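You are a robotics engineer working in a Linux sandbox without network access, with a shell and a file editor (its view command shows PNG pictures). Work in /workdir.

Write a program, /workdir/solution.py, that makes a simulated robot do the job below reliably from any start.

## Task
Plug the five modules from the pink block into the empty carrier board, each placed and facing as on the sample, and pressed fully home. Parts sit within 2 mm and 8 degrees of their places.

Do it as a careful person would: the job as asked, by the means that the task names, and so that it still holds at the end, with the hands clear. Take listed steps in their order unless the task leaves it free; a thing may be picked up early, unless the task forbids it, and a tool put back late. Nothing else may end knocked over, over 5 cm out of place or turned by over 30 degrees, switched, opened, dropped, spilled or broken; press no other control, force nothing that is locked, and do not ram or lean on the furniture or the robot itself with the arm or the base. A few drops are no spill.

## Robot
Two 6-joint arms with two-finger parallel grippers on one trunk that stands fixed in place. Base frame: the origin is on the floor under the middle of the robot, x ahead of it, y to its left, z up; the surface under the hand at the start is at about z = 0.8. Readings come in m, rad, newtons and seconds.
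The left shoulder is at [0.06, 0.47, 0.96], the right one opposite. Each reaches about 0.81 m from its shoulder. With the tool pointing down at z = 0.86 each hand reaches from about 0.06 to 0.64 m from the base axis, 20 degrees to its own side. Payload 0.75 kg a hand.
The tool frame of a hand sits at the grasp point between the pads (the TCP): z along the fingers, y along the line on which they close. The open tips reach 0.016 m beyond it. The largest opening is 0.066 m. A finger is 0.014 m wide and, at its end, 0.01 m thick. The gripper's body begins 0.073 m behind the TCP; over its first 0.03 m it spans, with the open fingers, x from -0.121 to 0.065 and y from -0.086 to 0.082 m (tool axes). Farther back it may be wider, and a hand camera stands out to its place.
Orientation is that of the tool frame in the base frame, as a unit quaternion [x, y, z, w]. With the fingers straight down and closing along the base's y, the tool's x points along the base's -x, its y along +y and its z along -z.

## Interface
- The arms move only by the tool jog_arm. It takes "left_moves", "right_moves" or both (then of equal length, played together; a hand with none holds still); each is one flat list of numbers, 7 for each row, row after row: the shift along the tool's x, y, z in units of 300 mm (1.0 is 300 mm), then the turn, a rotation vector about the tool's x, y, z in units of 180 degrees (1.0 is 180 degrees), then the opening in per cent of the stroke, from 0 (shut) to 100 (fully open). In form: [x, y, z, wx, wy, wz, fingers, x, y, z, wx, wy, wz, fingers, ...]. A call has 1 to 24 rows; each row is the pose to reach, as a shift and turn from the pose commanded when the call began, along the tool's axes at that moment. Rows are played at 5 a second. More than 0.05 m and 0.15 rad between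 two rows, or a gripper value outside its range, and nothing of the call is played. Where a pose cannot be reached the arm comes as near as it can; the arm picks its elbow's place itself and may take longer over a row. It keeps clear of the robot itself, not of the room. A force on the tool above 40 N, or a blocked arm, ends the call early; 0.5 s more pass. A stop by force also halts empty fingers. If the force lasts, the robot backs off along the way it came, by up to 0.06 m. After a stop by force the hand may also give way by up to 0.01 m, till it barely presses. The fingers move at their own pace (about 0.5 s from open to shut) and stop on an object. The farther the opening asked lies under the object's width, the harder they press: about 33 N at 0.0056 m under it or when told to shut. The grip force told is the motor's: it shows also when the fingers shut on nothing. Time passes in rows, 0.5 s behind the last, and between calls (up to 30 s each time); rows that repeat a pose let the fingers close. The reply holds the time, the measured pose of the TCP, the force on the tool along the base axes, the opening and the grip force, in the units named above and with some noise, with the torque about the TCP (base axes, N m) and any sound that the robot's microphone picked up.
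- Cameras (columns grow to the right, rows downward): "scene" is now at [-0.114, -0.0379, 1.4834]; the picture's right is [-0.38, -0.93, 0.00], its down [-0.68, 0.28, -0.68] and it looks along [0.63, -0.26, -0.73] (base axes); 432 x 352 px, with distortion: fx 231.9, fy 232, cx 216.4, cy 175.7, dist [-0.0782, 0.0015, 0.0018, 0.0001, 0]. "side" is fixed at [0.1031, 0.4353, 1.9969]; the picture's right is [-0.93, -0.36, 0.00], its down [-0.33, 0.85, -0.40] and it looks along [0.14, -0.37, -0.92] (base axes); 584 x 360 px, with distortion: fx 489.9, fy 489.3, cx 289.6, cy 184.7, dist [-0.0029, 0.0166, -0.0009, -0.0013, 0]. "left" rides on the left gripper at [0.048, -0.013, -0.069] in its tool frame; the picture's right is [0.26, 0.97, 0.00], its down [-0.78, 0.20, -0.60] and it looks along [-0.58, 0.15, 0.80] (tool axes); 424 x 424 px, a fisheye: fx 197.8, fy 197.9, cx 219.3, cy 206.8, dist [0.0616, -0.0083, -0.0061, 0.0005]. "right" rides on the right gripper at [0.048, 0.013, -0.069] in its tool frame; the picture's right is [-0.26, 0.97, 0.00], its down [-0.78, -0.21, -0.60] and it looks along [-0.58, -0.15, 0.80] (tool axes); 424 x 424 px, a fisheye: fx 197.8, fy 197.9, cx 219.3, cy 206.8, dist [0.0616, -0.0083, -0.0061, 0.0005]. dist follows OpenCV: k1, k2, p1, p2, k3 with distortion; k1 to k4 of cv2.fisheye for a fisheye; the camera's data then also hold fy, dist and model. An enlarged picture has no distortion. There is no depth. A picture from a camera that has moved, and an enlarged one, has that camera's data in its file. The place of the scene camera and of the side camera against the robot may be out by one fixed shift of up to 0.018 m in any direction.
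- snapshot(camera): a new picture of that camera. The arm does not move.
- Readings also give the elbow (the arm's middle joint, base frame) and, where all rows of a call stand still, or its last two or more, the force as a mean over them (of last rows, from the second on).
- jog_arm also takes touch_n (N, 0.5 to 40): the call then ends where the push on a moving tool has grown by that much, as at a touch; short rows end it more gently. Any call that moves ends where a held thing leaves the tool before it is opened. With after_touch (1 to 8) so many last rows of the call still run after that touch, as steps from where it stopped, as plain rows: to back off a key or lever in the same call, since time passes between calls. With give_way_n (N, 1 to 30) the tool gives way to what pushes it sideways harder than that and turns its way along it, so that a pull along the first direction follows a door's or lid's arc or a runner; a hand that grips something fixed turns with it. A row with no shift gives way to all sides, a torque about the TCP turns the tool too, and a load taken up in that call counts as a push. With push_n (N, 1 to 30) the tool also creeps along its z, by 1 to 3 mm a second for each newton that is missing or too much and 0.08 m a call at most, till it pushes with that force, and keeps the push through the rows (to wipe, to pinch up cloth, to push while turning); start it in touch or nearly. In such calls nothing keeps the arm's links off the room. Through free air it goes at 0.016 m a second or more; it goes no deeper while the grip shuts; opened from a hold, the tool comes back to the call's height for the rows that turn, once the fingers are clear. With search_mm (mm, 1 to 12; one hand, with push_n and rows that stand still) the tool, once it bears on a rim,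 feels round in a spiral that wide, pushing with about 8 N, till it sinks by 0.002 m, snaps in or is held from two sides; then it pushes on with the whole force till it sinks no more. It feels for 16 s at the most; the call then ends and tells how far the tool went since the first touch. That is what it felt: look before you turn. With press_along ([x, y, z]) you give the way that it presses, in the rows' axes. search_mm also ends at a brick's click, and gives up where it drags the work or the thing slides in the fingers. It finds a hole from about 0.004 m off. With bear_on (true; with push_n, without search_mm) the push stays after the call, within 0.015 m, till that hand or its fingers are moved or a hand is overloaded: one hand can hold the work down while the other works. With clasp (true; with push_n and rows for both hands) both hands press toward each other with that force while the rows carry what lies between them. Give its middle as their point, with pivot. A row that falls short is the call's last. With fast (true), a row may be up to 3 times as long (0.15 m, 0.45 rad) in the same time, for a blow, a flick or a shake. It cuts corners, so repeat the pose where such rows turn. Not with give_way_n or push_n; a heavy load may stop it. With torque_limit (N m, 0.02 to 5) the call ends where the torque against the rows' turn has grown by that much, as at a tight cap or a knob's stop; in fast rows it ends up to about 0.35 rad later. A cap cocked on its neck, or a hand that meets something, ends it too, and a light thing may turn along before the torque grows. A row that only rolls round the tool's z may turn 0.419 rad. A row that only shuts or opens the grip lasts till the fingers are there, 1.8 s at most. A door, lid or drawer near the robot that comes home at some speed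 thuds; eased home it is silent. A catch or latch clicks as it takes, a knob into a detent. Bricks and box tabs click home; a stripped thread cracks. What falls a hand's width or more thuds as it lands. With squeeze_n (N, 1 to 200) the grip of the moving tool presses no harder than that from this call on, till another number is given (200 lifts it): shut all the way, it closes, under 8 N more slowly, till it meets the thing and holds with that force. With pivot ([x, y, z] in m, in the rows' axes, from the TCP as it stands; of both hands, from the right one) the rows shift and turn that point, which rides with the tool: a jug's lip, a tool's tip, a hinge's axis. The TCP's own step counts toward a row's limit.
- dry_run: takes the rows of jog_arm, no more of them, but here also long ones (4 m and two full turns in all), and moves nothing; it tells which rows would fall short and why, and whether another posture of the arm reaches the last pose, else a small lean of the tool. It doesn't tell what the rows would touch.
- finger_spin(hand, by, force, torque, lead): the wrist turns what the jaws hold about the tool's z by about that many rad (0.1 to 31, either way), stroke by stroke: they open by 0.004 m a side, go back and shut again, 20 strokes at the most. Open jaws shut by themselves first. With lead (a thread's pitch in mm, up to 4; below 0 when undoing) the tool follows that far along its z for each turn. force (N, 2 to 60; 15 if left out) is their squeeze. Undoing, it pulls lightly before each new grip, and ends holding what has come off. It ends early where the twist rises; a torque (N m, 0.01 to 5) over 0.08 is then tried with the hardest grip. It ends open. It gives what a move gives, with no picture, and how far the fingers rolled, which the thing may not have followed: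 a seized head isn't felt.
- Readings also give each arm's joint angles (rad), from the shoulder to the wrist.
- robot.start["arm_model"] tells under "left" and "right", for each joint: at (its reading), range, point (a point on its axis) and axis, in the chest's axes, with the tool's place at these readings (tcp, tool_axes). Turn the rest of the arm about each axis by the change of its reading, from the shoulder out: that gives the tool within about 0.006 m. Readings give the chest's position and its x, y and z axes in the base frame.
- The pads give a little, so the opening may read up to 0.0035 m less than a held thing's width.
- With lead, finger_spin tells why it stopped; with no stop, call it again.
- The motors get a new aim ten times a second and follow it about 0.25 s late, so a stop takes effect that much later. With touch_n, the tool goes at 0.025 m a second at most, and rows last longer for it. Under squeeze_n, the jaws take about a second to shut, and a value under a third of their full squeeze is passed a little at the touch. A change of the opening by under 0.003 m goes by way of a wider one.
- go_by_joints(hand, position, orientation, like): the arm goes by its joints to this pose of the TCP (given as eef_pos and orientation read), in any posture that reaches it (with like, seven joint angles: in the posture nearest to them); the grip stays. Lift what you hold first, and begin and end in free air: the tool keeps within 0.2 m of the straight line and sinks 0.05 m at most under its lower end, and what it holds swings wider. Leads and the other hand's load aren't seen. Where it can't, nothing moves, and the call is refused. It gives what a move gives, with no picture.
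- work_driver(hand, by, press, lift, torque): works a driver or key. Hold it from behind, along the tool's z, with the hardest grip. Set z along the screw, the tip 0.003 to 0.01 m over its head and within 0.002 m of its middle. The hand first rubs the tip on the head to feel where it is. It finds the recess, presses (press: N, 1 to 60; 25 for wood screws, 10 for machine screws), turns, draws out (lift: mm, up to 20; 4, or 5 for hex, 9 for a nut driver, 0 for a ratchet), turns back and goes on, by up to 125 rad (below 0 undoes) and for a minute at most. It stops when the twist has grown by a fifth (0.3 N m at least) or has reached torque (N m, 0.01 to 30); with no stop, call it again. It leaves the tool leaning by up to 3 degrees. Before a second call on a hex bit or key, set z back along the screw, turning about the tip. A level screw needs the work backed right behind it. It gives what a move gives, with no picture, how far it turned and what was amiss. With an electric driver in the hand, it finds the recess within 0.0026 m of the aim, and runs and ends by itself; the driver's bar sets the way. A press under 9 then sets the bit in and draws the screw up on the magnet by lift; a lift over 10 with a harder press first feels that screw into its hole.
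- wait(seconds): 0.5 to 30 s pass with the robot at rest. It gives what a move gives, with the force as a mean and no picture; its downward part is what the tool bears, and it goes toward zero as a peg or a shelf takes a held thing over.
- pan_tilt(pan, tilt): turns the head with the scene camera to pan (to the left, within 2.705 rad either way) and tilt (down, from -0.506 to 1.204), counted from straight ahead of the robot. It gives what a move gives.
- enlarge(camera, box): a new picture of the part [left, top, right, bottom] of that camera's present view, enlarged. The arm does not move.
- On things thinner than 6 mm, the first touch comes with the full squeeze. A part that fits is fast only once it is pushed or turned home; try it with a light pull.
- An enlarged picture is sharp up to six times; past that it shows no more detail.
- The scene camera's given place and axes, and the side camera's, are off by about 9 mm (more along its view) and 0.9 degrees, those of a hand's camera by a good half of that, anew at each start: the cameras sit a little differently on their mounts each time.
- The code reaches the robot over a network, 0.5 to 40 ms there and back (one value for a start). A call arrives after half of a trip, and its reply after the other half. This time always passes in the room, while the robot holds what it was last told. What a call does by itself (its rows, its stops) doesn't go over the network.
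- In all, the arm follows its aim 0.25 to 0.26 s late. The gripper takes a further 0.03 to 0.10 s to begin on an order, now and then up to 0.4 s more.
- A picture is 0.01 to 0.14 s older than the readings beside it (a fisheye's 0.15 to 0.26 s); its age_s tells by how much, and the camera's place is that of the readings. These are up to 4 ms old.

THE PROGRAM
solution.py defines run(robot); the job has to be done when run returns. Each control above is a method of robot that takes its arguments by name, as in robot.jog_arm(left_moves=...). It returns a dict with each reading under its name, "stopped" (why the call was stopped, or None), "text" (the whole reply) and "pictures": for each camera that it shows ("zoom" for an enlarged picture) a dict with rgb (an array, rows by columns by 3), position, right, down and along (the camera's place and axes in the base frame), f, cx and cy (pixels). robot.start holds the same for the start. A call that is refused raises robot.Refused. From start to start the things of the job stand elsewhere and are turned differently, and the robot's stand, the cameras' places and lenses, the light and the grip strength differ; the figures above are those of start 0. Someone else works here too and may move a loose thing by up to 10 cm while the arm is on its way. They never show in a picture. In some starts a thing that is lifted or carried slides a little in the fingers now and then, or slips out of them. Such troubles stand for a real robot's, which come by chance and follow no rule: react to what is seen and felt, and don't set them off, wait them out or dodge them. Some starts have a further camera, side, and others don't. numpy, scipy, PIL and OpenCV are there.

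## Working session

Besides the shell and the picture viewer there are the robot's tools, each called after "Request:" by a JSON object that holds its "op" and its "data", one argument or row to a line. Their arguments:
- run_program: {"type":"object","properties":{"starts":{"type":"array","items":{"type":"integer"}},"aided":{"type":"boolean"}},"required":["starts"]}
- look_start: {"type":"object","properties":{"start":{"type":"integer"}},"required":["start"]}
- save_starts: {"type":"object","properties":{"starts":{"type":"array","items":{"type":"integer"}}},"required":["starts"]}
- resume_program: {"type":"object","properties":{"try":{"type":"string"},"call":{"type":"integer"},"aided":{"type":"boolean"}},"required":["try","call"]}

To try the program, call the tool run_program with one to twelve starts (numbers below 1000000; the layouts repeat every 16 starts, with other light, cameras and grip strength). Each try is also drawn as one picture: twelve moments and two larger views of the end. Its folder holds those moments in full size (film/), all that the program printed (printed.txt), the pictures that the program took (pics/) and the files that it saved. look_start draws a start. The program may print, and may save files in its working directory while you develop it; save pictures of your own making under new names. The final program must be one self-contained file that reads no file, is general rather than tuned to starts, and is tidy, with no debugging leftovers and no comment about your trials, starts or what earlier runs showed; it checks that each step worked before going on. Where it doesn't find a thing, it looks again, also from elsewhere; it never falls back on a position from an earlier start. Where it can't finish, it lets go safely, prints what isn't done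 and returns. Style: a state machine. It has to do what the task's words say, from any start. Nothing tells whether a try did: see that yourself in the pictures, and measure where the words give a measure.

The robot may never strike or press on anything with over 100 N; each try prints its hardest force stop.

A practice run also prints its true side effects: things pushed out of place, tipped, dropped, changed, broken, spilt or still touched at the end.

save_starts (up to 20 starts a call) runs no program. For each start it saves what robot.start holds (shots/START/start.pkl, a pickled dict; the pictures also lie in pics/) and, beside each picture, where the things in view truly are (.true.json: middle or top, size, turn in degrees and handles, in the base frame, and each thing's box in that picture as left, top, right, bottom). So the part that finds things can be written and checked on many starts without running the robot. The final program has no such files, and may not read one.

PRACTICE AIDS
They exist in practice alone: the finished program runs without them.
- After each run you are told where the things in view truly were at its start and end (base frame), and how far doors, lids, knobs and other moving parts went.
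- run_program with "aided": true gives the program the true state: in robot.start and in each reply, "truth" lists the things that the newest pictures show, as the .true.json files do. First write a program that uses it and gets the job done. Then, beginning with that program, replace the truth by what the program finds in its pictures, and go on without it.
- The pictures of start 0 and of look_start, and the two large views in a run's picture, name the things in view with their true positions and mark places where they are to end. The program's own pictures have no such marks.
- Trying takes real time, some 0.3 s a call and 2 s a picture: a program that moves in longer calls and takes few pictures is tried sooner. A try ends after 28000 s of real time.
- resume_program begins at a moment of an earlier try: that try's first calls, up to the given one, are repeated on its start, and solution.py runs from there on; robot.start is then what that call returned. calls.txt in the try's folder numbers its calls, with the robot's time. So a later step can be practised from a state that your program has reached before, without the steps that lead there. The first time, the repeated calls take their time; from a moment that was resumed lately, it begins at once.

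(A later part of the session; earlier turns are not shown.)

```bash
cd /workdir && cat src/00_head.py src/10_shapes.py
```

```text
"""Plug five modules into the carrier board, each placed and facing as on the sample.

Lengths are in mm, angles in rad, poses are 4 x 4 matrices.  The world frame is the robot's
base frame as the scene camera sees it; each arm is calibrated against the carrier board.
"""
import copy
import itertools
import math
from collections import Counter
from contextlib import suppress
from dataclasses import dataclass
from enum import Enum
from functools import cached_property

import cv2
import numpy as np
from scipy.optimize import least_squares
from scipy.spatial import ConvexHull
from scipy.spatial.transform import Rotation

DEG = math.pi / 180
X, Y, Z = np.eye(3)
TABLE = 800.0


# ---------------------------------------------------------------- poses

def frame(R=np.eye(3), p=(0, 0, 0)):
    T = np.eye(4)
    T[:3, :3], T[:3, 3] = R, p
    return T


def shift(p):
    return frame(p=p)


def inv(T):
    return frame(T[:3, :3].T, -T[:3, :3].T @ T[:3, 3])


def turn(vector):
    return cv2.Rodrigues(np.asarray(vector, float))[0]


def turn_of(R):
    return Rotation.from_matrix(R).as_rotvec()


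def apply(T, points):
    return np.asarray(points, float) @ T[:3, :3].T + T[:3, 3]


def norm(v):
    return np.linalg.norm(v, axis=-1)


def unit(v):
    return v / (norm(v)[..., None] + 1e-12)


def angle(a, b):
    return math.atan2(norm(np.cross(a, b)), np.dot(a, b))


def swing(a, b):
    """The smallest rotation that takes direction a to direction b."""
    return turn(unit(np.cross(a, b)) * angle(a, b))


def heading(R):
    """The turn about the vertical that is left of R when its tilt is taken out."""
    level = swing(R[:3, 2], Z) @ R[:3, :3]
    return math.atan2(level[1, 0], level[0, 0])


def offset(A, B):
    """Shift and rotation vector that take pose A to pose B."""
    return np.r_[B[:3, 3] - A[:3, 3], turn_of(B[:3, :3] @ A[:3, :3].T)]


def moved(T, step):
    return frame(turn(step[3:]) @ T[:3, :3], T[:3, 3] + step[:3])


def grid(xs, ys, z):
    x, y = np.meshgrid(xs, ys)
    return np.stack([x, y, np.full(x.shape, z)], -1).astype(float)


# ---------------------------------------------------------------- what the things look like

PAINT = dict(black=(20, 20, 20), white=(215, 215, 210), metal=(160, 160, 155), plate=(200, 205, 215),
             red=(175, 25, 30), yellow=(210, 175, 20), blue=(20, 75, 170), green=(45, 125, 50),
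             purple=(100, 30, 95), orange=(215, 130, 40), teal=(35, 135, 125), pink=(230, 150, 160),
             shade=(100, 45, 55), wood=(175, 150, 110))


def box(x, y, bottom, top, length, width):
    return np.array([(x + i * length / 2, y + j * width / 2, z)
                     for i in (-1, 1) for j in (-1, 1) for z in (bottom, top)])


def drum(x, y, bottom, top, radius, top_radius=None, sides=16):
    a = np.arange(sides) * 2 * math.pi / sides
    return np.vstack([np.c_[x + r * np.cos(a), y + r * np.sin(a), np.full(sides, z)]
                      for z, r in ((bottom, radius), (top, top_radius or radius))])


class Shape:
    """Convex parts (corners, paint, trust in their edges) and printed lines, with points along the edges."""

    def __init__(self, parts, lines=(), spacing=1.5):
        self.parts = parts
        self.corners = np.vstack([part[0] for part in parts])
        self.middle = (self.corners.min(0) + self.corners.max(0)) / 2
        self.radius = norm(self.corners - self.middle).max()
        self.paint = np.array([PAINT[part[1]] for part in parts], float)
        hulls = [ConvexHull(part[0]) for part in parts]
        self.centroid = np.average([hull.points.mean(0) for hull in hulls], 0, [hull.volume for hull in hulls])
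        planes, edges = [], [(a, b, -1, 1, Z, -Z) for a, b in lines]
        for k, ((corners, _, trust), hull) in enumerate(zip(parts, hulls)):
            planes.append(np.unique(hull.equations.round(6), axis=0))
            for face, (triangle, neighbours) in enumerate(zip(hull.simplices, hull.neighbors)):
                for opposite, other in enumerate(neighbours):
                    n1, n2 = hull.equations[face, :3], hull.equations[other, :3]
                    if trust and other > face and n1 @ n2 < 0.9999:
                        edges.append((*corners[np.delete(triangle, opposite)], k, trust, n1, n2))
        self.first_plane = np.cumsum([0] + [len(p) for p in planes[:-1]])
        self.planes = np.vstack(planes)
        rows = [(a + (b - a) * (i + 0.5) / n, unit(b - a), *rest) for a, b, *rest in edges
                for n in [max(1, int(norm(b - a) / spacing))] for i in range(n)]
        self.points, self.along, self.owner, self.trust, self.face1, self.face2 = map(np.array, zip(*rows))

    def cast(self, eye, points):
        """For rays from the eye: how far before each point they meet a part, and which part (-1: none)."""
        slope = self.planes[:, :3] @ unit(points - eye).T
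        slope[np.abs(slope) < 1e-9] = 1e-9
        way = -(self.planes[:, :3] @ eye + self.planes[:, 3])[:, None] / slope
        enter = np.maximum.reduceat(np.where(slope < 0, way, -np.inf), self.first_plane)
        leave = np.minimum.reduceat(np.where(slope > 0, way, np.inf), self.first_plane)
        enter = np.where((enter < leave - 0.05) & (leave > 0), enter, np.inf)
        first = enter.min(0)
        return norm(points - eye) - first, np.where(np.isfinite(first), enter.argmin(0), -1)

    def height(self, R):
        """How high the middle lies when the shape rests on a level surface, turned by R."""
        return -((self.corners - self.middle) @ R[2, :3]).min()

    def settled(self, axis, tilt):
        """The tilt (whole degrees) at which the shape comes to rest when it is let go at the given one."""
        while True:
            heights = [-((self.corners - self.centroid) @ turn(axis * (tilt + d) * DEG)[2]).min() for d in (0, -1, 1)]
            if np.argmin(heights) == 0:
                return tilt
            tilt += (0, -1, 1)[np.argmin(heights)]


BOARD_TOP = 12.0        # the carrier's face over the table
SOCKET_TOP = 9.0        # a socket's rim over the carrier's face
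SEATED = 13.2           # a seated module's face over the carrier's face
PCB = 1.6               # thickness of a module's board
PLUG_END = 12.0         # a plug's end under the module's face
PLUG_WIDTH = 5.8


class Module:
    """A module in its own frame: the origin is the middle of its face, the plug lies along x."""

    def __init__(self, name, colour, size, socket, socket_length, fittings):
        self.name, self.colour, self.size = name, colour, np.array(size)
        self.socket, self.socket_length = socket, socket_length
        self.plug_size = (socket_length - 4.4, PLUG_WIDTH)
        plug = (box(0, 0, -PLUG_END, -PCB, *self.plug_size), 'black', 0.3)
        board = (box(0, 0, -PCB, 0, *(self.size - 0.1)), colour, 1)
        self.shape = Shape([plug, board] + fittings, spacing=1.0)

    def seat(self, facing=0.0):
        return frame(turn(Z * facing), (*self.socket, SEATED))


def key(x, y, colour):
    return [(box(x, y, 0, 3.4, 6.3, 6.3), 'black', 1), (drum(x, y, 3.9, 7.0, 3.9), colour, 1)]


MODULES = [
    Module('controller', 'purple', (52, 22), (-22, 28.5), 35.2, [
        (box(-22.3, 0, 0, 3.3, 7.7, 7.3), 'metal', 0.3), (box(4, 0, 0, 1.1, 9, 8.9), 'black', 1),
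        (box(-10, 0, 0, 1.1, 4, 4.9), 'black', 1), (box(19, 0, 0, 2.5, 4.2, 5.1), 'metal', 0.3)]),
    Module('radio', 'green', (32, 18), (40, 28.5), 16.2, [
        (box(-6, 0, 0, 2.8, 16.8, 14.8), 'metal', 0.5)]),
    Module('screen', 'blue', (32, 30), (0, -19.5), 24.2, [
        (box(0, 3.5, 0, 2.5, 28.8, 18.8), 'black', 1), (box(0, -10, 0, 0.2, 13.9, 8), 'orange', 1)]),
    Module('keypad', 'yellow', (30, 30), (45, -19.5), 28.2,
           key(0, 9, 'white') + key(9, 0, 'blue') + key(0, -9, 'black') + key(-9, 0, 'red')),
    Module('thumbstick', 'red', (28, 30), (-45, -19.5), 20.2, [
        (box(0, 1, 0, 9.7, 15.7, 15.7), 'metal', 0.1), (box(0, -10.1, 0, 7.5, 9.8, 4.3), 'teal', 1),
        (drum(0, 1, 10, 15, 9, 5.3), 'black', 0.3), (drum(0, 1, 15, 23, 2.5, sides=8), 'black', 0),
        (drum(0, 1, 23, 25.5, 9), 'black', 0.5)]),
]


def board_shape(mounted):
    """A board in its own frame (origin in the middle of its face), with modules at the given poses."""
    parts = [(box(0, 0.6, -11.4, -7.8, 137.15, 122.6), 'plate', 0.3), (box(0, 0.5, -PCB, 0, 128, 87), 'white', 0)]
    lines = []
    for module in MODULES:
        parts.append((box(*module.socket, 0, SOCKET_TOP, module.socket_length, 10.2), 'black', 1))
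        corners = box(*module.socket, 0.02, 0.02, *(module.size - 0.17))[[0, 2, 6, 4]]
        lines += zip(corners, np.roll(corners, 1, 0))
    for module, pose in mounted.items():
        parts += [(apply(pose, corners), paint, trust) for corners, paint, trust in module.shape.parts[1:]]
    return Shape(parts, lines, spacing=2.0)


BOARD = board_shape({})
SAMPLE = board_shape({module: module.seat() for module in MODULES})
SAMPLE_SPACE = Shape([(box(0, 2, -BOARD_TOP, 40, 140, 130), 'white', 1)], spacing=20)
BLOCK_TOP = 9.0
BLOCK_SLOTS = [(-27, 54, 25), (27, 54, 17), (0, 2, 32), (-27, -50, 21), (27, -50, 13)]     # x, y, length
BLOCK = Shape([(box(0, 0, -BLOCK_TOP, -0.2, 103.9, 155.9), 'shade', 0), (box(0, 0, -0.2, 0, 104, 156), 'pink', 1)]
              + [(box(x, y, 0, 0.1, length, 6.9), 'shade', 1) for x, y, length in BLOCK_SLOTS], spacing=2.0)
TRAY_TOP = 16.0
TRAY = Shape([(box(0, 0, -TRAY_TOP, 0, 53, 53), 'black', 1), (drum(0, 0, 0, 8, 13.5, 12.5), 'white', 0),
              (drum(0, 0, 8, 16, 12.5, 3), 'white', 0)], spacing=2.0)
TIP = 16.0              # the ends of the pads beyond the tool's origin


def finger_shape(gap, length=44.0):
    """Both fingers as they look, in the tool frame, from their tips back over the given length."""
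    tip = np.array([(x, gap / 2 + y, 14.6) for x in (-1.3, 8.7) for y in (-0.25, 1.55)])
    root = np.array([(x, gap / 2 + y, -29.4) for x in (-17.1, 17.6) for y in (4.25, 20.7)])
    finger = np.vstack([tip, tip + (root - tip) * length / 44])
    return Shape([(finger * (1, side, 1), 'black', 1) for side in (-1, 1)], spacing=1.0)
```

```bash
cd /workdir && cat src/40_plan.py
```

```text
# ---------------------------------------------------------------- the bench and the choice of moves

class Bench:
    """What is known of the things on the table."""

    def __init__(self):
        self.carrier = self.sample = self.block = self.tray = None
        self.facing = {}        # module: its turn on the sample
        self.loose = {}         # module: its pose
        self.mounted = {}       # module: its pose on the carrier

    def seat(self, module):
        return self.carrier @ module.seat(self.facing[module])

    def without_others(self, module):
        """The bench as it will be if this module is left to the last."""
        later = copy.copy(self)
        later.loose = {module: self.loose[module]}
        later.mounted = {m: m.seat(self.facing[m]) for m in MODULES if m is not module}
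        return later

    def things(self, but=None):
        """(shape, pose) of all that has been found."""
        things = [(BOARD, self.carrier), (SAMPLE_SPACE, self.sample), (BLOCK, self.block), (TRAY, self.tray)]
        return [thing for thing in things if thing[1] is not None] + self.modules(but)

    def modules(self, but=None):
        poses = {**self.loose, **{module: self.carrier @ pose for module, pose in self.mounted.items()}}
        return [(module.shape, pose) for module, pose in poses.items() if module is not but]


class Relief:
    """The heights of the given things on a 1 mm grid over the table."""

    CORNER, SIZE = np.array([0, -800]), np.array([1000, 1600])

    def __init__(self, things):
        heights = np.full(self.SIZE, TABLE, np.float32)
        parts = [apply(pose, part[0]) for shape, pose in things for part in shape.parts]
        for corners in sorted(parts, key=lambda corners: corners[:, 2].max()):
            cells = (corners[:, :2] - self.CORNER)[:, ::-1].round().astype(np.int32)
            cv2.fillConvexPoly(heights, cv2.convexHull(cells), corners[:, 2].max())
        self.widened = {0: heights}

    def at(self, points, room=0):
        """The greatest height within that much room of each point."""
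        if room not in self.widened:
            disc = cv2.getStructuringElement(cv2.MORPH_ELLIPSE if room < 10 else cv2.MORPH_RECT, (2 * room + 1,) * 2)
            self.widened[room] = cv2.dilate(self.widened[0], disc)
        cells = np.clip((points[..., :2] - self.CORNER).round().astype(int), 0, self.SIZE - 1)
        return self.widened[room][cells[..., 0], cells[..., 1]]

    def clearance(self, points, room):
        return (points[..., 2] - self.at(points, room)).min(-1)


PAD_WIDTH = 14.0
# Points on one finger: x, y outward from its inner face, z.  The pad is swept in closing; then comes the flared part.
PAD = [(x * PAD_WIDTH / 2, y, z) for xs, ys, z in (((-1, -0.33, 0.33, 1), (0, 5, 10), TIP), ((-1, 1), (0, 10), TIP - 8))
       for x in xs for y in ys]
FLARE = [(x * width, y, z) for x in (-1, 1) for width, depth, z in ((10, 11, -4), (14, 16, -17), (18, 21, -30), (20, 28, -50))
         for y in (3, depth)]
FINGER = np.array(PAD + FLARE, float)
SIGHT = np.array([-0.47, 0, 0.88])      # the way from a hand's camera to what it takes, in the tool frame
GRASP = np.dtype([('pose', float, (4, 4)), ('width', float), ('room', float), ('depth', float), ('cost', float),
                  ('plain', bool)])


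def grasps_of(module):
    """Ways to hold the module by two opposite edges of its board or, from below, by its plug.

    Each has the tool's pose in the module's frame, the width held, the room beside it on the way
    down, how far the pads reach past what they hold, and a cost."""
    grasps = []
    for quarter, pitch in itertools.product(range(4), np.arange(-180, 180, 6) * DEG):
        level, across = pointing(quarter * math.pi / 2), 1 - quarter % 2
        R = level @ turn(Y * pitch)
        edge_on = 4 * max(0, 1 - abs((R @ SIGHT)[2]) / 0.5)
        holds = [(slide * level[:, 0] - Z * PCB / 2, module.size[across], depth, shallow + aside)
                 for depth, shallow in ((5.5, 0), (2.5, 1.5))
                 for slide, aside in ((0, 0), (-5, 1.2), (5, 1.2), (-9, 3), (9, 3))]
        if math.cos(pitch) < -0.45:
            clear = PCB + 2 + PAD_WIDTH / 2 * abs(math.sin(pitch)) - 5.5 * math.cos(pitch)
            holds.append((-Z * clear, module.plug_size[across], 5.5, 0))
        for (point, width, depth, cost), (room, tight) in itertools.product(holds, ((5, 0), (3, 1))):
            pose = frame(R, point - (TIP - depth) * R[:, 2])
            grasps.append((pose, width, room, depth, cost + tight + quarter % 2 + edge_on, cost + tight == 0))
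    return np.array(grasps, GRASP)


def rest_tilts(shape, steepest):
    """(turn when let go, turn once settled, cost) for tilts at which the shape stays, or surely falls more upright."""
    tilts = []
    for axis in (X, Y):
        tried = [side * tilt for side in (-1, 1) for tilt in (15, 60, 72, 84, 100)] + [0, 180] * (axis is X)
        for tilt in sorted({*tried, *(shape.settled(axis, tilt) or tilt * (axis is Y) for tilt in tried)}):
            end = shape.settled(axis, tilt)
            fall = abs(tilt) - abs(end)
            sure = shape.settled(axis, tilt - 5) == end == shape.settled(axis, tilt + 5)
            if sure and abs(tilt) <= steepest and (fall == 0 or 3 < fall < 50):
                cost = 2 * (end != 0) + (4 + fall / 20) * (fall > 0)
                tilts.append((turn(axis * tilt * DEG), turn(axis * end * DEG), cost))
    return tilts


@dataclass
class Move:
    """One module to be taken by one arm, either to its seat or to a rest on the pink block."""
    cost: float
    module: Module
    arm: Arm
    grasp: np.void
    rest: np.ndarray = None     # the pose of setting down in the block's frame; None for the seat


class Planner:
    """Chooses for one module the arm, the grasp and, where no grasp reaches both ends, a rest in between."""

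    RELAY = 5.0             # the cost of setting a module down and taking it anew

    def __init__(self, bench, arms, module, pose, failures=()):
        self.bench, self.arms, self.module, self.pose, self.failures = bench, arms, module, pose, failures
        self.relief = Relief(bench.things(but=module))
        self.grasps = grasps_of(module)

    def effort(self, arm, poses, grasps):
        """For each pose of the module and each grasp: how hard it is for the arm to be there."""
        lean = np.arccos(np.clip(-poses[:, 2, :3] @ grasps['pose'][:, :3, 2].T, -1, 1))
        cost = np.full(lean.shape, np.inf)
        index = np.nonzero(lean < 56 * DEG)
        tools = poses[index[0]] @ grasps['pose'][index[1]]
        ease = np.minimum(arm.ease(tools), arm.ease(shift(Z * 35) @ tools))
        index, ease, tools = tuple(i[ease > 0] for i in index), ease[ease > 0], tools[ease > 0]
        grasps = grasps[index[1]]
        finger = np.tile(FINGER, (len(tools), 1, 1))
        finger[..., 1] += grasps['width'][:, None] / 2 + grasps['room'][:, None] * (FINGER[:, 1] > 0)
        fingers, body = (points @ tools[:, :3, :3].transpose(0, 2, 1) + tools[:, None, :3, 3]
                         for points in (np.concatenate([finger, finger * (1, -1, 1)], 1), GRIPPER_BODY))
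        touching = -0.5 - self.relief.clearance(fingers, 1)
        cost[index] = ((lean[index] / (20 * DEG))**2 + 5 * np.clip(1 - ease, 0, 1)**2
                       + 1.5 * np.clip(1 - self.relief.clearance(fingers, 3) / 2, 0, 1)
                       + np.where(touching > 0, 15 + 5 * touching, 0)
                       + 4 * np.clip((TABLE + 45 - body[..., 2].min(-1)) / 25, 0, 1)
                       + np.where((touching > 5) | (self.relief.clearance(body, 15) < 6), np.inf, 0))
        for hand, failed in self.failures:
            alike = (norm(tools[:, :3, 3] - failed[:3, 3]) < 15) & (tools[:, :3, 0] @ failed[:3, 0] > 0.97)
            cost[index] += 3 * alike * (hand == arm.hand)
        return cost

    @cached_property
    def rests(self):
        """Poses to set the module down in, in the block's frame, and what each costs from there up to the seat."""
        shape, block = self.module.shape, self.bench.block
        tilts = rest_tilts(shape, max(62, angle(self.pose[:3, 2], Z) / DEG + 20))
        spots = [np.array([x, y, 0.0]) for x in (-28, 0, 28) for y in (-24, 28)]
        spots = [spot for spot in spots if self.relief.at(apply(block, spot), 36) < block[2, 3] + 1]
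        released, lying, risk = [], [], []
        for spot, yaw, (before, after, cost) in itertools.product(spots, range(0, 360, 20), tilts):
            for poses, tilt in ((released, before), (lying, after)):
                R = turn(Z * yaw * DEG) @ tilt
                poses.append(frame(R, spot + Z * shape.height(R) - R @ shape.middle))
            risk.append(cost + self.RELAY)
        released, lying = np.reshape(released, (-1, 4, 4)), np.reshape(lying, (-1, 4, 4))
        plain = self.grasps[self.grasps['plain']]
        taking, leaving, seating = (np.hstack([self.effort(arm, poses, plain) for arm in self.arms]) for poses in
                                    (block @ lying, block @ released, self.bench.seat(self.module)[None]))
        taking += np.tile(plain['cost'], len(self.arms))
        onward = seating
        for _ in range(4):
            remaining = risk + (taking + onward).min(1)
            onward = np.minimum(seating, (leaving + remaining[:, None]).min(0, initial=np.inf))
        return released, remaining

    def best(self, arm, grasps, taking, bound=np.inf):
        """The best move with one of these grasps, given the cost of taking with each; none above the bound is sought."""
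        lever = norm(grasps['pose'][:, :2, 3] + grasps['pose'][:, :2, 2] * (TIP - grasps['depth'][:, None]))
        seating = taking + self.effort(arm, self.bench.seat(self.module)[None], grasps)[0] + (lever / 3.3)**2
        move = Move(seating.min(), self.module, arm, grasps[seating.argmin()])
        chosen = np.flatnonzero(taking + self.RELAY + 1 < min(move.cost, bound))
        if len(chosen):
            rests, remaining = self.rests
            chosen = chosen[np.argsort(taking[chosen])[:200]]
            costs = taking[chosen] + self.effort(arm, self.bench.block @ rests, grasps[chosen]) + remaining[:, None]
            if costs.min(initial=np.inf) < move.cost:
                rest, grasp = np.unravel_index(costs.argmin(), costs.shape)
                move = Move(costs.min(), self.module, arm, grasps[chosen[grasp]], rests[rest])
        return move

    def move(self, arm, bound=np.inf, keep=None):
        """The arm's best move for the module as it lies; keep is a pose of the tool whose turn is preferred."""
        corners = apply(self.pose, self.module.shape.corners)
        afloat = self.relief.clearance(corners[[corners[:, 2].argmin()]], 0)
        pose = shift(-Z * afloat) @ self.pose if abs(afloat) < 5 else self.pose
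        taking = self.grasps['cost'] + self.effort(arm, pose[None], self.grasps)[0]
        if keep is not None:
            taking += 2 * (((pose @ self.grasps['pose'])[:, :3, :3] * keep[:3, :3]).sum((1, 2)) < 1 + 2 * math.cos(15 * DEG))
        return self.best(arm, self.grasps, taking, bound)

    def easiest(self):
        """The best move of either arm; direct ones are tried first, as they rule out most of the rests."""
        move = min((self.move(arm, 0) for arm in self.arms), key=lambda move: move.cost)
        for arm in self.arms:
            move = min(move, self.move(arm, move.cost), key=lambda move: move.cost)
        return move
```

```bash
cd /workdir && cat src/50_job.py | head -290
```

```text
# ---------------------------------------------------------------- the job

ENTRY = SOCKET_TOP + PLUG_END - SEATED      # a module's height over its seat when the plug meets the socket's rim
TRAVEL_HEIGHT = 100
SURVEY_PLACES = [(400, 30), (400, 250), (400, -200), (550, 30)]
SEARCH_PLACES = [(0, 20), (-170, 20), (150, 20), (-100, 190), (100, 190), (-330, 60), (310, 40)]    # from the pink block


class State(Enum):
    """Each state's value names the method of Job that does its work and gives the next state."""
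    SURVEY = 'survey'
    CALIBRATE = 'calibrate'
    READ_SAMPLE = 'read_sample'
    SEARCH = 'search'
    PLAN = 'plan'
    APPROACH = 'approach'
    GRASP = 'grasp'
    CARRY = 'carry'
    ALIGN = 'align'
    PLUG_IN = 'plug_in'
    SET_DOWN = 'set_down'
    PUT_BACK = 'put_back'
    RELEASE = 'release'
    INSPECT = 'inspect'
    RECOVER = 'recover'
    FINAL_CHECK = 'final_check'
    DONE = 'done'


class Job:
    MOST_STEPS = 400
    MOST_SETBACKS = 10      # for one module, or for getting ready

    def __init__(self, robot):
        self.body = Body(robot)
        self.head = Head(self.body)
        self.arms = [Arm(self.body, hand) for hand in ('left', 'right')]
        self.bench = Bench()
        self.move = None                                    # the move under way
        self.held = None                                    # its module's pose in the tool frame, while gripped
        self.origin = None                                  # the tool's pose when it took the module
        self.goal = None                                    # the tool's pose that puts the module in its place
        self.looks = 0                                      # hovers since the last try at a grasp
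        self.misses = 0                                     # setbacks with the present grip
        self.setbacks = Counter()
        self.failures = {module: [] for module in MODULES}  # hand and tool pose of grasps that went wrong
        self.refuted = {module: [] for module in MODULES}   # places where a module seemed to be, and was not

    def run(self):
        state = State.SURVEY
        for _ in range(self.MOST_STEPS):
            try:
                state = getattr(self, state.value)()
            except Setback as setback:
                subject = self.move.module if self.move else None
                print(f'{state.value}{f" ({subject.name})" if subject else ""}: {setback}')
                self.setbacks[subject] += 1
                state = State.RECOVER
            if state is State.DONE or max(self.setbacks.values(), default=0) > 2 * self.MOST_SETBACKS:
                break
        self.finish()

    def pending(self):
        """The modules that are neither mounted nor given up."""
        return [m for m in MODULES if m not in self.bench.mounted and self.setbacks[m] < self.MOST_SETBACKS]

    def missing(self):
        return [module for module in self.pending() if module not in self.bench.loose]

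    def planner(self, module, bench):
        return Planner(bench, self.arms, module, bench.loose[module], self.failures[module])

    def make_way(self, arm=None):
        for other in self.arms:
            if other is not arm:
                other.park()

    def hand_views(self, place, distance, radius, arms=None):
        """Pictures of the place from one viewpoint after another, each unlike the earlier ones."""
        for arm in arms or sorted(self.arms, key=lambda arm: norm(arm.shoulder - place)):
            poses = arm.viewpoints(place, [distance])
            if len(poses) < 12:
                poses = arm.viewpoints(place, [distance, 1.5 * distance, 2 * distance])
            if not poses:
                continue
            postures = arm.joints_for(np.array(poses)) * (3, 3, 3, 2, 2, 0.7)
            novelty = 100 - norm(postures - postures.mean(0))
            for _ in range(min(7, len(poses))):
                choice = novelty.argmax()
                novelty = np.minimum(novelty, norm(postures - postures[choice]))
                self.make_way(arm)
                arm.travel(poses[choice], 120, FULL_GAP)
                yield arm.look(place, radius)

    # -- getting ready

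    def survey(self):
        """With the scene camera, find the carrier, the sample, the pink block and, to keep clear of it, the ball's tray."""
        for arm in self.arms:
            arm.back_off()
        self.make_way()
        bench = self.bench
        place = np.array([*SURVEY_PLACES[self.setbacks[None] % len(SURVEY_PLACES)], TABLE])
        self.head.face(place)
        wide = self.head.look(place, 400)
        if bench.carrier is None:
            bench.carrier = self.find_flat(wide, place, BOARD, BOARD_TOP, 'carrier')
        wide.screens = [(BOARD, bench.carrier)]
        if bench.sample is None:
            bench.sample = self.find_flat(wide, bench.carrier[:3, 3], SAMPLE, BOARD_TOP, 'sample')
        wide.screens.append((SAMPLE_SPACE, bench.sample))
        if bench.block is None:
            bench.block = self.find_flat(wide, bench.carrier[:3, 3], BLOCK, BLOCK_TOP, 'pink block')
        with suppress(Setback):
            bench.tray = self.find_flat(wide, bench.block[:3, 3], TRAY, TRAY_TOP, 'tray')
        return State.CALIBRATE

    def find_flat(self, wide, place, shape, top, name):
        """The pose of a level thing with its face that high over the table, sought round the place in a wide view."""
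        level, tried = TABLE + top + shape.middle[2], []
        found = match(wide, shape, np.array([*place[:2], level]), UPRIGHT, 320, round(shape.radius / 3.4))
        for _, guess in sorted(found, key=lambda pair: -pair[0]):
            middle = at_height(wide, apply(guess, shape.middle), level)
            if len(tried) < 3 and all(norm(middle - other) > 50 for other in tried):
                tried.append(middle)
                view = self.head.look(middle, 115)
                fit = fit_resting(view, shape, middle, UPRIGHT, 30, 2)
                if fit.edges > 0.68 and fit.colours > 0.45:
                    return frame(turn(Z * heading(fit.pose)), at_height(view, fit.pose[:3, 3], TABLE + top))
        raise Setback(f'the {name} does not show where it seemed to be')

    def calibrate(self):
        """Find each hand's fingers in its camera, then learn the arm's errors from views of the carrier."""
        carrier = self.bench.carrier
        for arm in self.arms:
            if arm.mount is arm.given_mount:
                self.find_fingers(arm)
            if len(arm.sightings) >= 3:
                continue
            for view in self.hand_views(carrier[:3, 3], 230, 115, [arm]):
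                turns = [turn(Z * yaw * DEG) @ carrier[:3, :3] for yaw in (-7, 0, 7)]
                fit = fit_resting(view, BOARD, carrier[:3, 3], turns, 60, 1)
                if fit.edges > 0.7 and fit.doubt < 1:
                    miss = offset(carrier, fit.pose)
                    arm.learn(view, fit.pose, carrier)
                    if len(arm.sightings) >= 3 and norm(miss[:3]) < 2.5 and norm(miss[3:]) < 0.6 * DEG:
                        break
            if len(arm.sightings) < 3:
                raise Setback(f'the {arm.hand} camera did not find the carrier')
        return State.READ_SAMPLE

    def find_fingers(self, arm):
        mounts = []
        self.make_way(arm)
        for x, y, opening in ((400, 250, 55), (400, 250, 30), (450, 150, 45), (380, 80, 35), (480, 330, 50)):
            arm.travel(frame(pointing(0), (x, arm.side * y, TABLE + 170)), 130, opening)
            view = arm.look(apply(arm.tool, (0, 0, -3)), opening / 2 + 22)
            view.screens = []
            fit = fit_fingers(view, finger_shape(arm.gap), view.tool)
            if fit.edges > 0.7:
                mount = inv(fit.pose) @ view.pose
                for other in mounts:
                    if norm(offset(*map(inv, (mount, other)))[:3]) < 2:
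                        arm.mount = moved(mount, offset(mount, other) / 2)
                        return
                mounts.append(mount)
        raise Setback(f'the {arm.hand} camera did not find its fingers')

    def read_sample(self):
        """See which way each module faces on the sample."""
        bench, evidence = self.bench, np.zeros(len(MODULES))
        middle = apply(bench.sample, SAMPLE.middle)
        for view in self.hand_views(middle, 200, 100):
            fit = fit_resting(view, SAMPLE, middle, [bench.sample[:3, :3]], 20, 1)
            if fit.edges < 0.6:
                continue
            bench.sample = levelled(fit.pose)
            evidence += [likeness(view, m.shape, fit.pose @ m.seat()) - likeness(view, m.shape, fit.pose @ m.seat(math.pi))
                         for m in MODULES]
            if np.abs(evidence).min() > 0.1:
                bench.facing = {m: 0.0 if e > 0 else math.pi for m, e in zip(MODULES, evidence)}
                return State.SEARCH
        raise Setback('the modules on the sample could not be made out')

    # -- finding and choosing

    def search(self):
        """Look for the modules whose place is not known: with the scene camera, then from nearby with the hands."""
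        bench = self.bench
        self.make_way()
        view = self.head.look(bench.block[:3, 3], 200)
        if not self.follow_block(view):
            with suppress(Setback):
                bench.block = self.find_flat(view, bench.block[:3, 3], BLOCK, BLOCK_TOP, 'pink block')
        row = unit(bench.block[:3, 3] - bench.carrier[:3, 3]) * (1, 1, 0)
        places = [bench.block[:3, 3] + across * row + ahead * np.cross(Z, row) for across, ahead in SEARCH_PLACES]
        scene_views = ((self.head.look(place, 150), place) for place in places)
        hand_views = ((view, place) for first in (0, 1) for place in places
                      for view in itertools.islice(self.hand_views(place, 250, 160), first, first + 1))
        likely = []
        for count, (view, place) in enumerate(itertools.chain(scene_views, hand_views)):
            likely += self.candidates(view, place)
            for score, module, pose in sorted(likely, key=lambda candidate: -candidate[0]):
                free = all(norm(pose[:2, 3] - other[:2, 3]) > 16 for _, other in bench.modules())
                if module in self.missing() and free and score > 0.76 - 0.02 * count:
                    bench.loose[module] = pose
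            if not self.missing():
                return State.PLAN
        for module in self.missing():
            print(f'search: the {module.name} module is not to be seen')
            self.setbacks[module] += self.MOST_SETBACKS // 2
        return State.PLAN

    def candidates(self, view, place):
        """(score, module, pose) for whatever looks like a missing module in the picture."""
        bench, found = self.bench, []
        view.screens += [(SAMPLE_SPACE, bench.sample)] + bench.modules()
        relief = Relief([(BOARD, bench.carrier), (BLOCK, bench.block)])
        floors = [(spot, min(relief.at(spot), TABLE + BOARD_TOP)) for spot in spots(view, place, 190, 22)]
        floors = [(at_height(view, spot, floor + PLUG_END), floor) for spot, floor in floors]
        for module in self.missing():
            rough = [max(match(view, module.shape, spot, ROUGH, 14, 20), key=lambda pair: pair[0]) for spot, _ in floors]
            scores = [score + 0.3 * painted(view, module, pose) for score, pose in rough]
            for index in np.argsort(scores)[::-1][:4]:
                floor = floors[index][1]
                fit = identify(view, module, apply(rough[index][1], module.shape.middle), 12, floor)
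                if fit is None or view.shows(apply(fit.pose, module.shape.corners)).mean() < 0.7:
                    continue
                middle = apply(fit.pose, module.shape.middle)
                pose = shift(at_height(view, middle, floor + module.shape.height(fit.pose)) - middle) @ fit.pose
                refuted = sum(norm(pose[:2, 3] - other) < 15 for other in self.refuted[module])
                pale = max(0, 0.7 - painted(view, module, fit.pose))
                found.append((fit.score - 0.08 * refuted - 0.25 * pale, module, pose))
                if found[-1][0] > 0.76:
                    break
        return found

    def plan(self):
        """Choose the next move, an easy one if there is a choice.

        Early come modules whose seat lies between two others, or that mounted ones would hinder; tall ones come late."""
        bench, last = self.bench, self.move and self.move.arm
        self.move, ranks = None, []
        for module in self.pending():
            if module not in bench.loose:
                continue
            move = self.planner(module, bench).easiest()
            rank = move.cost + 2 * (move.arm is not last) + 2 * self.setbacks[module] + module.shape.corners[:, 2].max() / 10
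            sides = {np.sign(m.socket[0] - module.socket[0]) for m in MODULES if m.socket[1] == module.socket[1]}
            rank -= 9 * (len(sides) == 3)
            if np.isfinite(move.cost) and any(norm(bench.seat(m)[:2, 3] - bench.loose[module][:2, 3]) < 80
                                              for m in self.pending() if m is not module):
                later = self.planner(module, bench.without_others(module)).easiest()
                rank -= 3 * np.clip(later.cost - move.cost, 0, 30)
            ranks.append((rank, move))
        if not ranks:
            return State.SEARCH if self.pending() else State.FINAL_CHECK
        rank, move = min(ranks, key=lambda pair: pair[0])
        if np.isinf(rank):
            print(f'plan: the {move.module.name} module is out of reach')
            self.setbacks[move.module] += 2
            self.refuted[move.module].append(bench.loose.pop(move.module)[:2, 3])
            return State.PLAN
        self.move = move
        return State.APPROACH

    # -- taking a module

    def approach(self):
        """Hover over the module, see exactly how it lies, and fit the grasp to that."""
        bench, arm, module, grasp = self.bench, self.move.arm, self.move.module, self.move.grasp
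        pose = bench.loose[module]
        tool = pose @ grasp['pose']
        self.make_way(arm)
        rise = max(30, apply(pose, module.shape.corners)[:, 2].max() + TIP + 12 - tool[2, 3])
        arm.travel(shift(Z * rise) @ tool, TRAVEL_HEIGHT, grasp['width'] + 14)
        self.failures[module].append((arm.hand, tool))
        self.look_at(arm, module, pose)
        self.failures[module].pop()
        self.looks += 1
        move = self.planner(module, bench).move(arm, keep=tool)
        if np.isinf(move.cost) or move.cost > self.move.cost + 4 * self.looks:
            return State.PLAN
        self.move = move
        change = offset(tool, bench.loose[module] @ move.grasp['pose'])
        near = norm(change[:2]) < 15 and norm(change[3:]) < 16 * DEG
        return State.GRASP if near or self.looks > 3 else State.APPROACH

    def look_at(self, arm, module, expected):
```

```bash
cd /workdir && cat src/50_job.py | tail -n +291
```

```text
        """Find the module near the expected pose with the hand's camera, and the pink block if it is beside it."""
        bench, middle = self.bench, apply(expected, module.shape.middle)
        view = arm.look(middle, module.shape.radius + 28)
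        view.screens += bench.modules(but=module)
        fit = identify(view, module, middle, 18, middle[2] - module.shape.height(expected), expected)
        if fit is None:
            self.refuted[module].append(expected[:2, 3])
            raise Setback('the module is not where it was')
        bench.loose[module] = fit.pose
        view.screens.append((module.shape, fit.pose))
        self.follow_block(view)

    def follow_block(self, view):
        """Correct the pink block's pose by its edges, as it gets nudged; tells whether they showed."""
        fit = fit_edges(view, BLOCK, self.bench.block, (24, 12, 6, 3, 2), leeway=SLIDING)
        if fit.edges > 0.55:
            self.bench.block = frame(turn(Z * heading(fit.pose)), (*fit.pose[:2, 3], TABLE + BLOCK_TOP))
        return fit.edges > 0.55

    def grasp(self):
        """Go down round the module and close on it."""
        arm, module, grasp = self.move.arm, self.move.module, self.move.grasp
        pose = self.bench.loose[module]
        tool = pose @ grasp['pose']
        self.failures[module].append((arm.hand, tool))
        self.looks = 0
        arm.opening = min(FULL_GAP, grasp['width'] + 2 * grasp['room'])
        above = shift(Z * (grasp['depth'] + 6)) @ tool
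        if arm.lower(above, 9) > 2:
            raise Setback('the fingers were held up above the module')
        arm.centre(above, 1.2)
        short = arm.lower(tool, 4.5)
        if short > max(grasp['depth'] - 3, min(1.0 + 0.3 * len(self.failures[module]), 2.0)):
            raise Setback(f'the fingers were held up {short:.1f} mm above the grasp')
        arm.grip(0)
        if not self.gripping():
            raise Setback(f'the fingers closed to {arm.gap:.1f} mm')
        self.failures[module].pop()
        self.held = inv(arm.tool) @ pose
        self.held[1, 3] = 0
        self.origin, self.misses = arm.tool, 0
        del self.bench.loose[module]
        return State.CARRY

    def gripping(self):
        return -4 < self.move.arm.gap - self.move.grasp['width'] < 1.5

    # -- bringing it to its place

    def destination(self):
        return self.bench.seat(self.move.module) if self.move.rest is None else self.bench.block @ self.move.rest

    def carry(self):
        """Carry the module, no higher than the things on the way ask, to just over its destination."""
        arm = self.move.arm
        hover = shift(Z * (ENTRY + 12 if self.move.rest is None else 16)) @ self.destination() @ inv(self.held)
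        way = np.linspace(arm.tool[:3, 3], hover[:3, 3], 40)
        highest = Relief(self.bench.things()).at(way, 45).max() - TABLE
        arm.travel(hover, max(highest, 32) + 38)
        if not self.gripping():
            raise Setback('the module left the fingers')
        return State.ALIGN

    def align(self):
        """See in one picture how the module sits in the fingers and where its destination is."""
        bench, move, arm, module = self.bench, self.move, self.move.arm, self.move.module
        place = self.destination()
        view = arm.look((place[:3, 3] + apply(arm.tool, self.held[:3, 3])) / 2 - 5 * Z, 62)
        pose = self.fit_held(view)
        self.held = inv(view.tool) @ pose
        grasps = np.array([move.grasp, move.grasp])
        grasps['pose'][1] = inv(self.held)
        slip = offset(inv(move.grasp['pose']), self.held)
        planner = Planner(bench, self.arms, module, pose)
        meant, actual = planner.effort(arm, place[None], grasps)[0]
        if norm(slip[:3]) > 5 or norm(slip[3:]) > 7 * DEG or actual > meant + 10:
            better = planner.best(arm, grasps[1:], np.zeros(1))
            if np.isfinite(better.cost):
                self.move = better
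                return State.CARRY
        view.screens += [(module.shape, pose)] + bench.modules()
        if move.rest is None:
            board = fit_edges(view, BOARD, bench.carrier, CLOSING, leeway=FIXED)
            if board.edges < 0.6:
                raise Setback('the carrier does not show under the module')
            self.goal = board.pose @ module.seat(bench.facing[module]) @ inv(self.held)
            return State.PLUG_IN
        if not self.follow_block(view):
            raise Setback('the pink block does not show under the module')
        self.goal = place @ inv(self.held)
        return State.SET_DOWN

    def fit_held(self, view):
        shape, expected = self.move.module.shape, view.tool @ self.held
        fit = fit_edges(view, shape, expected, CLOSING, leeway=(6, 6, 6, 0.1, 0.1, 0.1))
        if fit.edges < 0.85:
            turns = [turn(view.tool[:3, 1] * a * DEG) @ expected[:3, :3] for a in range(-48, 49, 8)]
            guesses = sorted(match(view, shape, apply(expected, shape.middle), turns, 14), key=lambda found: -found[0])
            fit = max([fit] + [fit_edges(view, shape, T, CLOSING) for _, T in guesses[:3]], key=lambda f: f.edges)
        if fit.edges < 0.6:
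            raise Setback('the module does not show in the fingers')
        return fit.pose

    def plug_in(self):
        """Steer the plug into the socket, let the socket guide it, and press until it snaps home."""
        arm, goal = self.move.arm, self.goal
        above = shift(Z * (ENTRY + 2.5)) @ goal
        arm.lower(above, 4)
        arm.centre(above, 0.7)
        self.body.sounds.clear()
        line = goal
        for _ in range(24):
            arm.steer(shift(Z * (arm.height_over(line) - 2.2)) @ line)
            snapped = any('snap' in sound or 'click' in sound for sound in self.body.sounds)
            entered = snapped or arm.height_over(goal) < ENTRY - 2.5
            if entered and line is goal:
                line = frame(goal[:3, :3], arm.tool[:3, 3])
            if arm.push - arm.friction > (12 if snapped else 24 if entered else 14):
                break
        if not entered:
            raise Setback('the plug bears on the rim of the socket')
        if not snapped and arm.height_over(goal) > 0.5:
            raise Setback('the module did not snap home')
        return State.RELEASE

    def set_down(self):
        """Stand the module on the pink block, for another grasp."""
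        arm = self.move.arm
        arm.lower(shift(Z * 4) @ self.goal, 6)
        arm.centre(shift(Z * 4) @ self.goal, 2)
        if arm.lower(shift(-Z * 8) @ self.goal, 2) < 1:
            raise Setback('the module did not meet the pink block')
        return State.RELEASE

    def put_back(self):
        """Give up this grip: stand the module where it was taken from."""
        arm = self.move.arm
        arm.travel(shift(Z * 20) @ self.origin, TRAVEL_HEIGHT)
        arm.lower(self.origin, 4)
        self.let_go(self.move.grasp['width'])
        return self.start_over()

    def release(self):
        """Open past the edges of the module's board, so that it is free to settle."""
        self.let_go(self.move.module.size[np.abs(self.held[1, :2]).argmax()])
        return State.INSPECT

    def let_go(self, width):
        arm = self.move.arm
        self.bench.loose[self.move.module] = arm.tool @ self.held
        self.held = None
        arm.grip(width + 2 * self.move.grasp['room'])
        arm.move(shift(Z * 45) @ arm.tool)

    def inspect(self):
        """See that the module has stayed as it was put."""
        bench, arm, module = self.bench, self.move.arm, self.move.module
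        if self.move.rest is not None:
            put = bench.loose[module]
            self.look_at(arm, module, put)
            if angle(bench.loose[module][:3, 2], put[:3, 2]) > 25 * DEG:
                self.failures[module].append((arm.hand, self.goal))
            return State.PLAN
        place = bench.seat(module)[:3, 3]
        further = itertools.islice(self.hand_views(place, 160, 75, [arm]), 2)
        if not any(self.sits_home(view, module) for view in itertools.chain([arm.look(place, 65)], further)):
            raise Setback('the module does not sit home')
        del bench.loose[module]
        bench.mounted[module] = module.seat(bench.facing[module])
        return State.PLAN

    def sits_home(self, view, module):
        """Whether the picture shows the module right down in its socket, and facing as on the sample."""
        bench, shape, seat = self.bench, module.shape, module.seat(self.bench.facing[module])
        others = bench.modules(but=module)
        board = fit_edges(view, BOARD, bench.carrier, CLOSING, others + [(shape, bench.carrier @ seat)], FIXED)
        fit = fit_edges(view, shape, board.pose @ seat, (8, 6, 3, 2), others, (2, 2, 2, 0.05, 0.05, 0.05))
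        miss = offset(board.pose @ seat, fit.pose)
        facing = likeness(view, shape, fit.pose) - likeness(view, shape, fit.pose @ frame(turn(Z * math.pi)))
        seen = board.edges > 0.6 and fit.edges > 0.6 and facing > -0.03
        return seen and norm(miss[:2]) < 1.8 and miss[2] < 1.2 and norm(miss[3:]) < 5 * DEG

    # -- setbacks and the end

    def recover(self):
        """Back off; go on with the module if it is still in the fingers, else look for it anew."""
        if self.move is None:
            for arm in self.arms:
                arm.back_off()
            if self.setbacks[None] >= self.MOST_SETBACKS:
                return State.DONE
            return State.SEARCH if self.bench.facing else State.SURVEY
        arm = self.move.arm
        self.body.call('wait', seconds=1)
        if self.held is not None and self.gripping():
            arm.back_off()
            self.misses += 1
            return State.CARRY if self.misses < (4 if self.move.rest is None else 2) else State.PUT_BACK
        if arm.opening == 0:
            arm.grip(arm.gap + 8)
        arm.back_off()
        return self.start_over()

    def start_over(self):
        self.bench.loose.pop(self.move.module, None)
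        self.held = self.move = None
        return State.SEARCH

    def final_check(self):
        """See once more that all the modules sit home."""
        bench = self.bench
        doubted = list(bench.mounted)
        for view in itertools.islice(self.hand_views(apply(bench.carrier, (0, 5, 12)), 180, 85), 4):
            doubted = [module for module in doubted if not self.sits_home(view, module)]
            if not doubted:
                return State.DONE
        for module in doubted:
            print(f'final_check: the {module.name} module does not sit home')
            self.setbacks[module] += 2
            del bench.mounted[module]
        return State.PLAN

    def finish(self):
        try:
            if self.held is not None:
                self.put_back()
            self.make_way()
        except Setback as setback:
            print(f'finish: {setback}')
        left = [module.name for module in MODULES if module not in self.bench.mounted]
        print(f'Not plugged in: {", ".join(left)}.' if left else 'All five modules are plugged in as on the sample.')


def run(robot):
    Job(robot).run()
```

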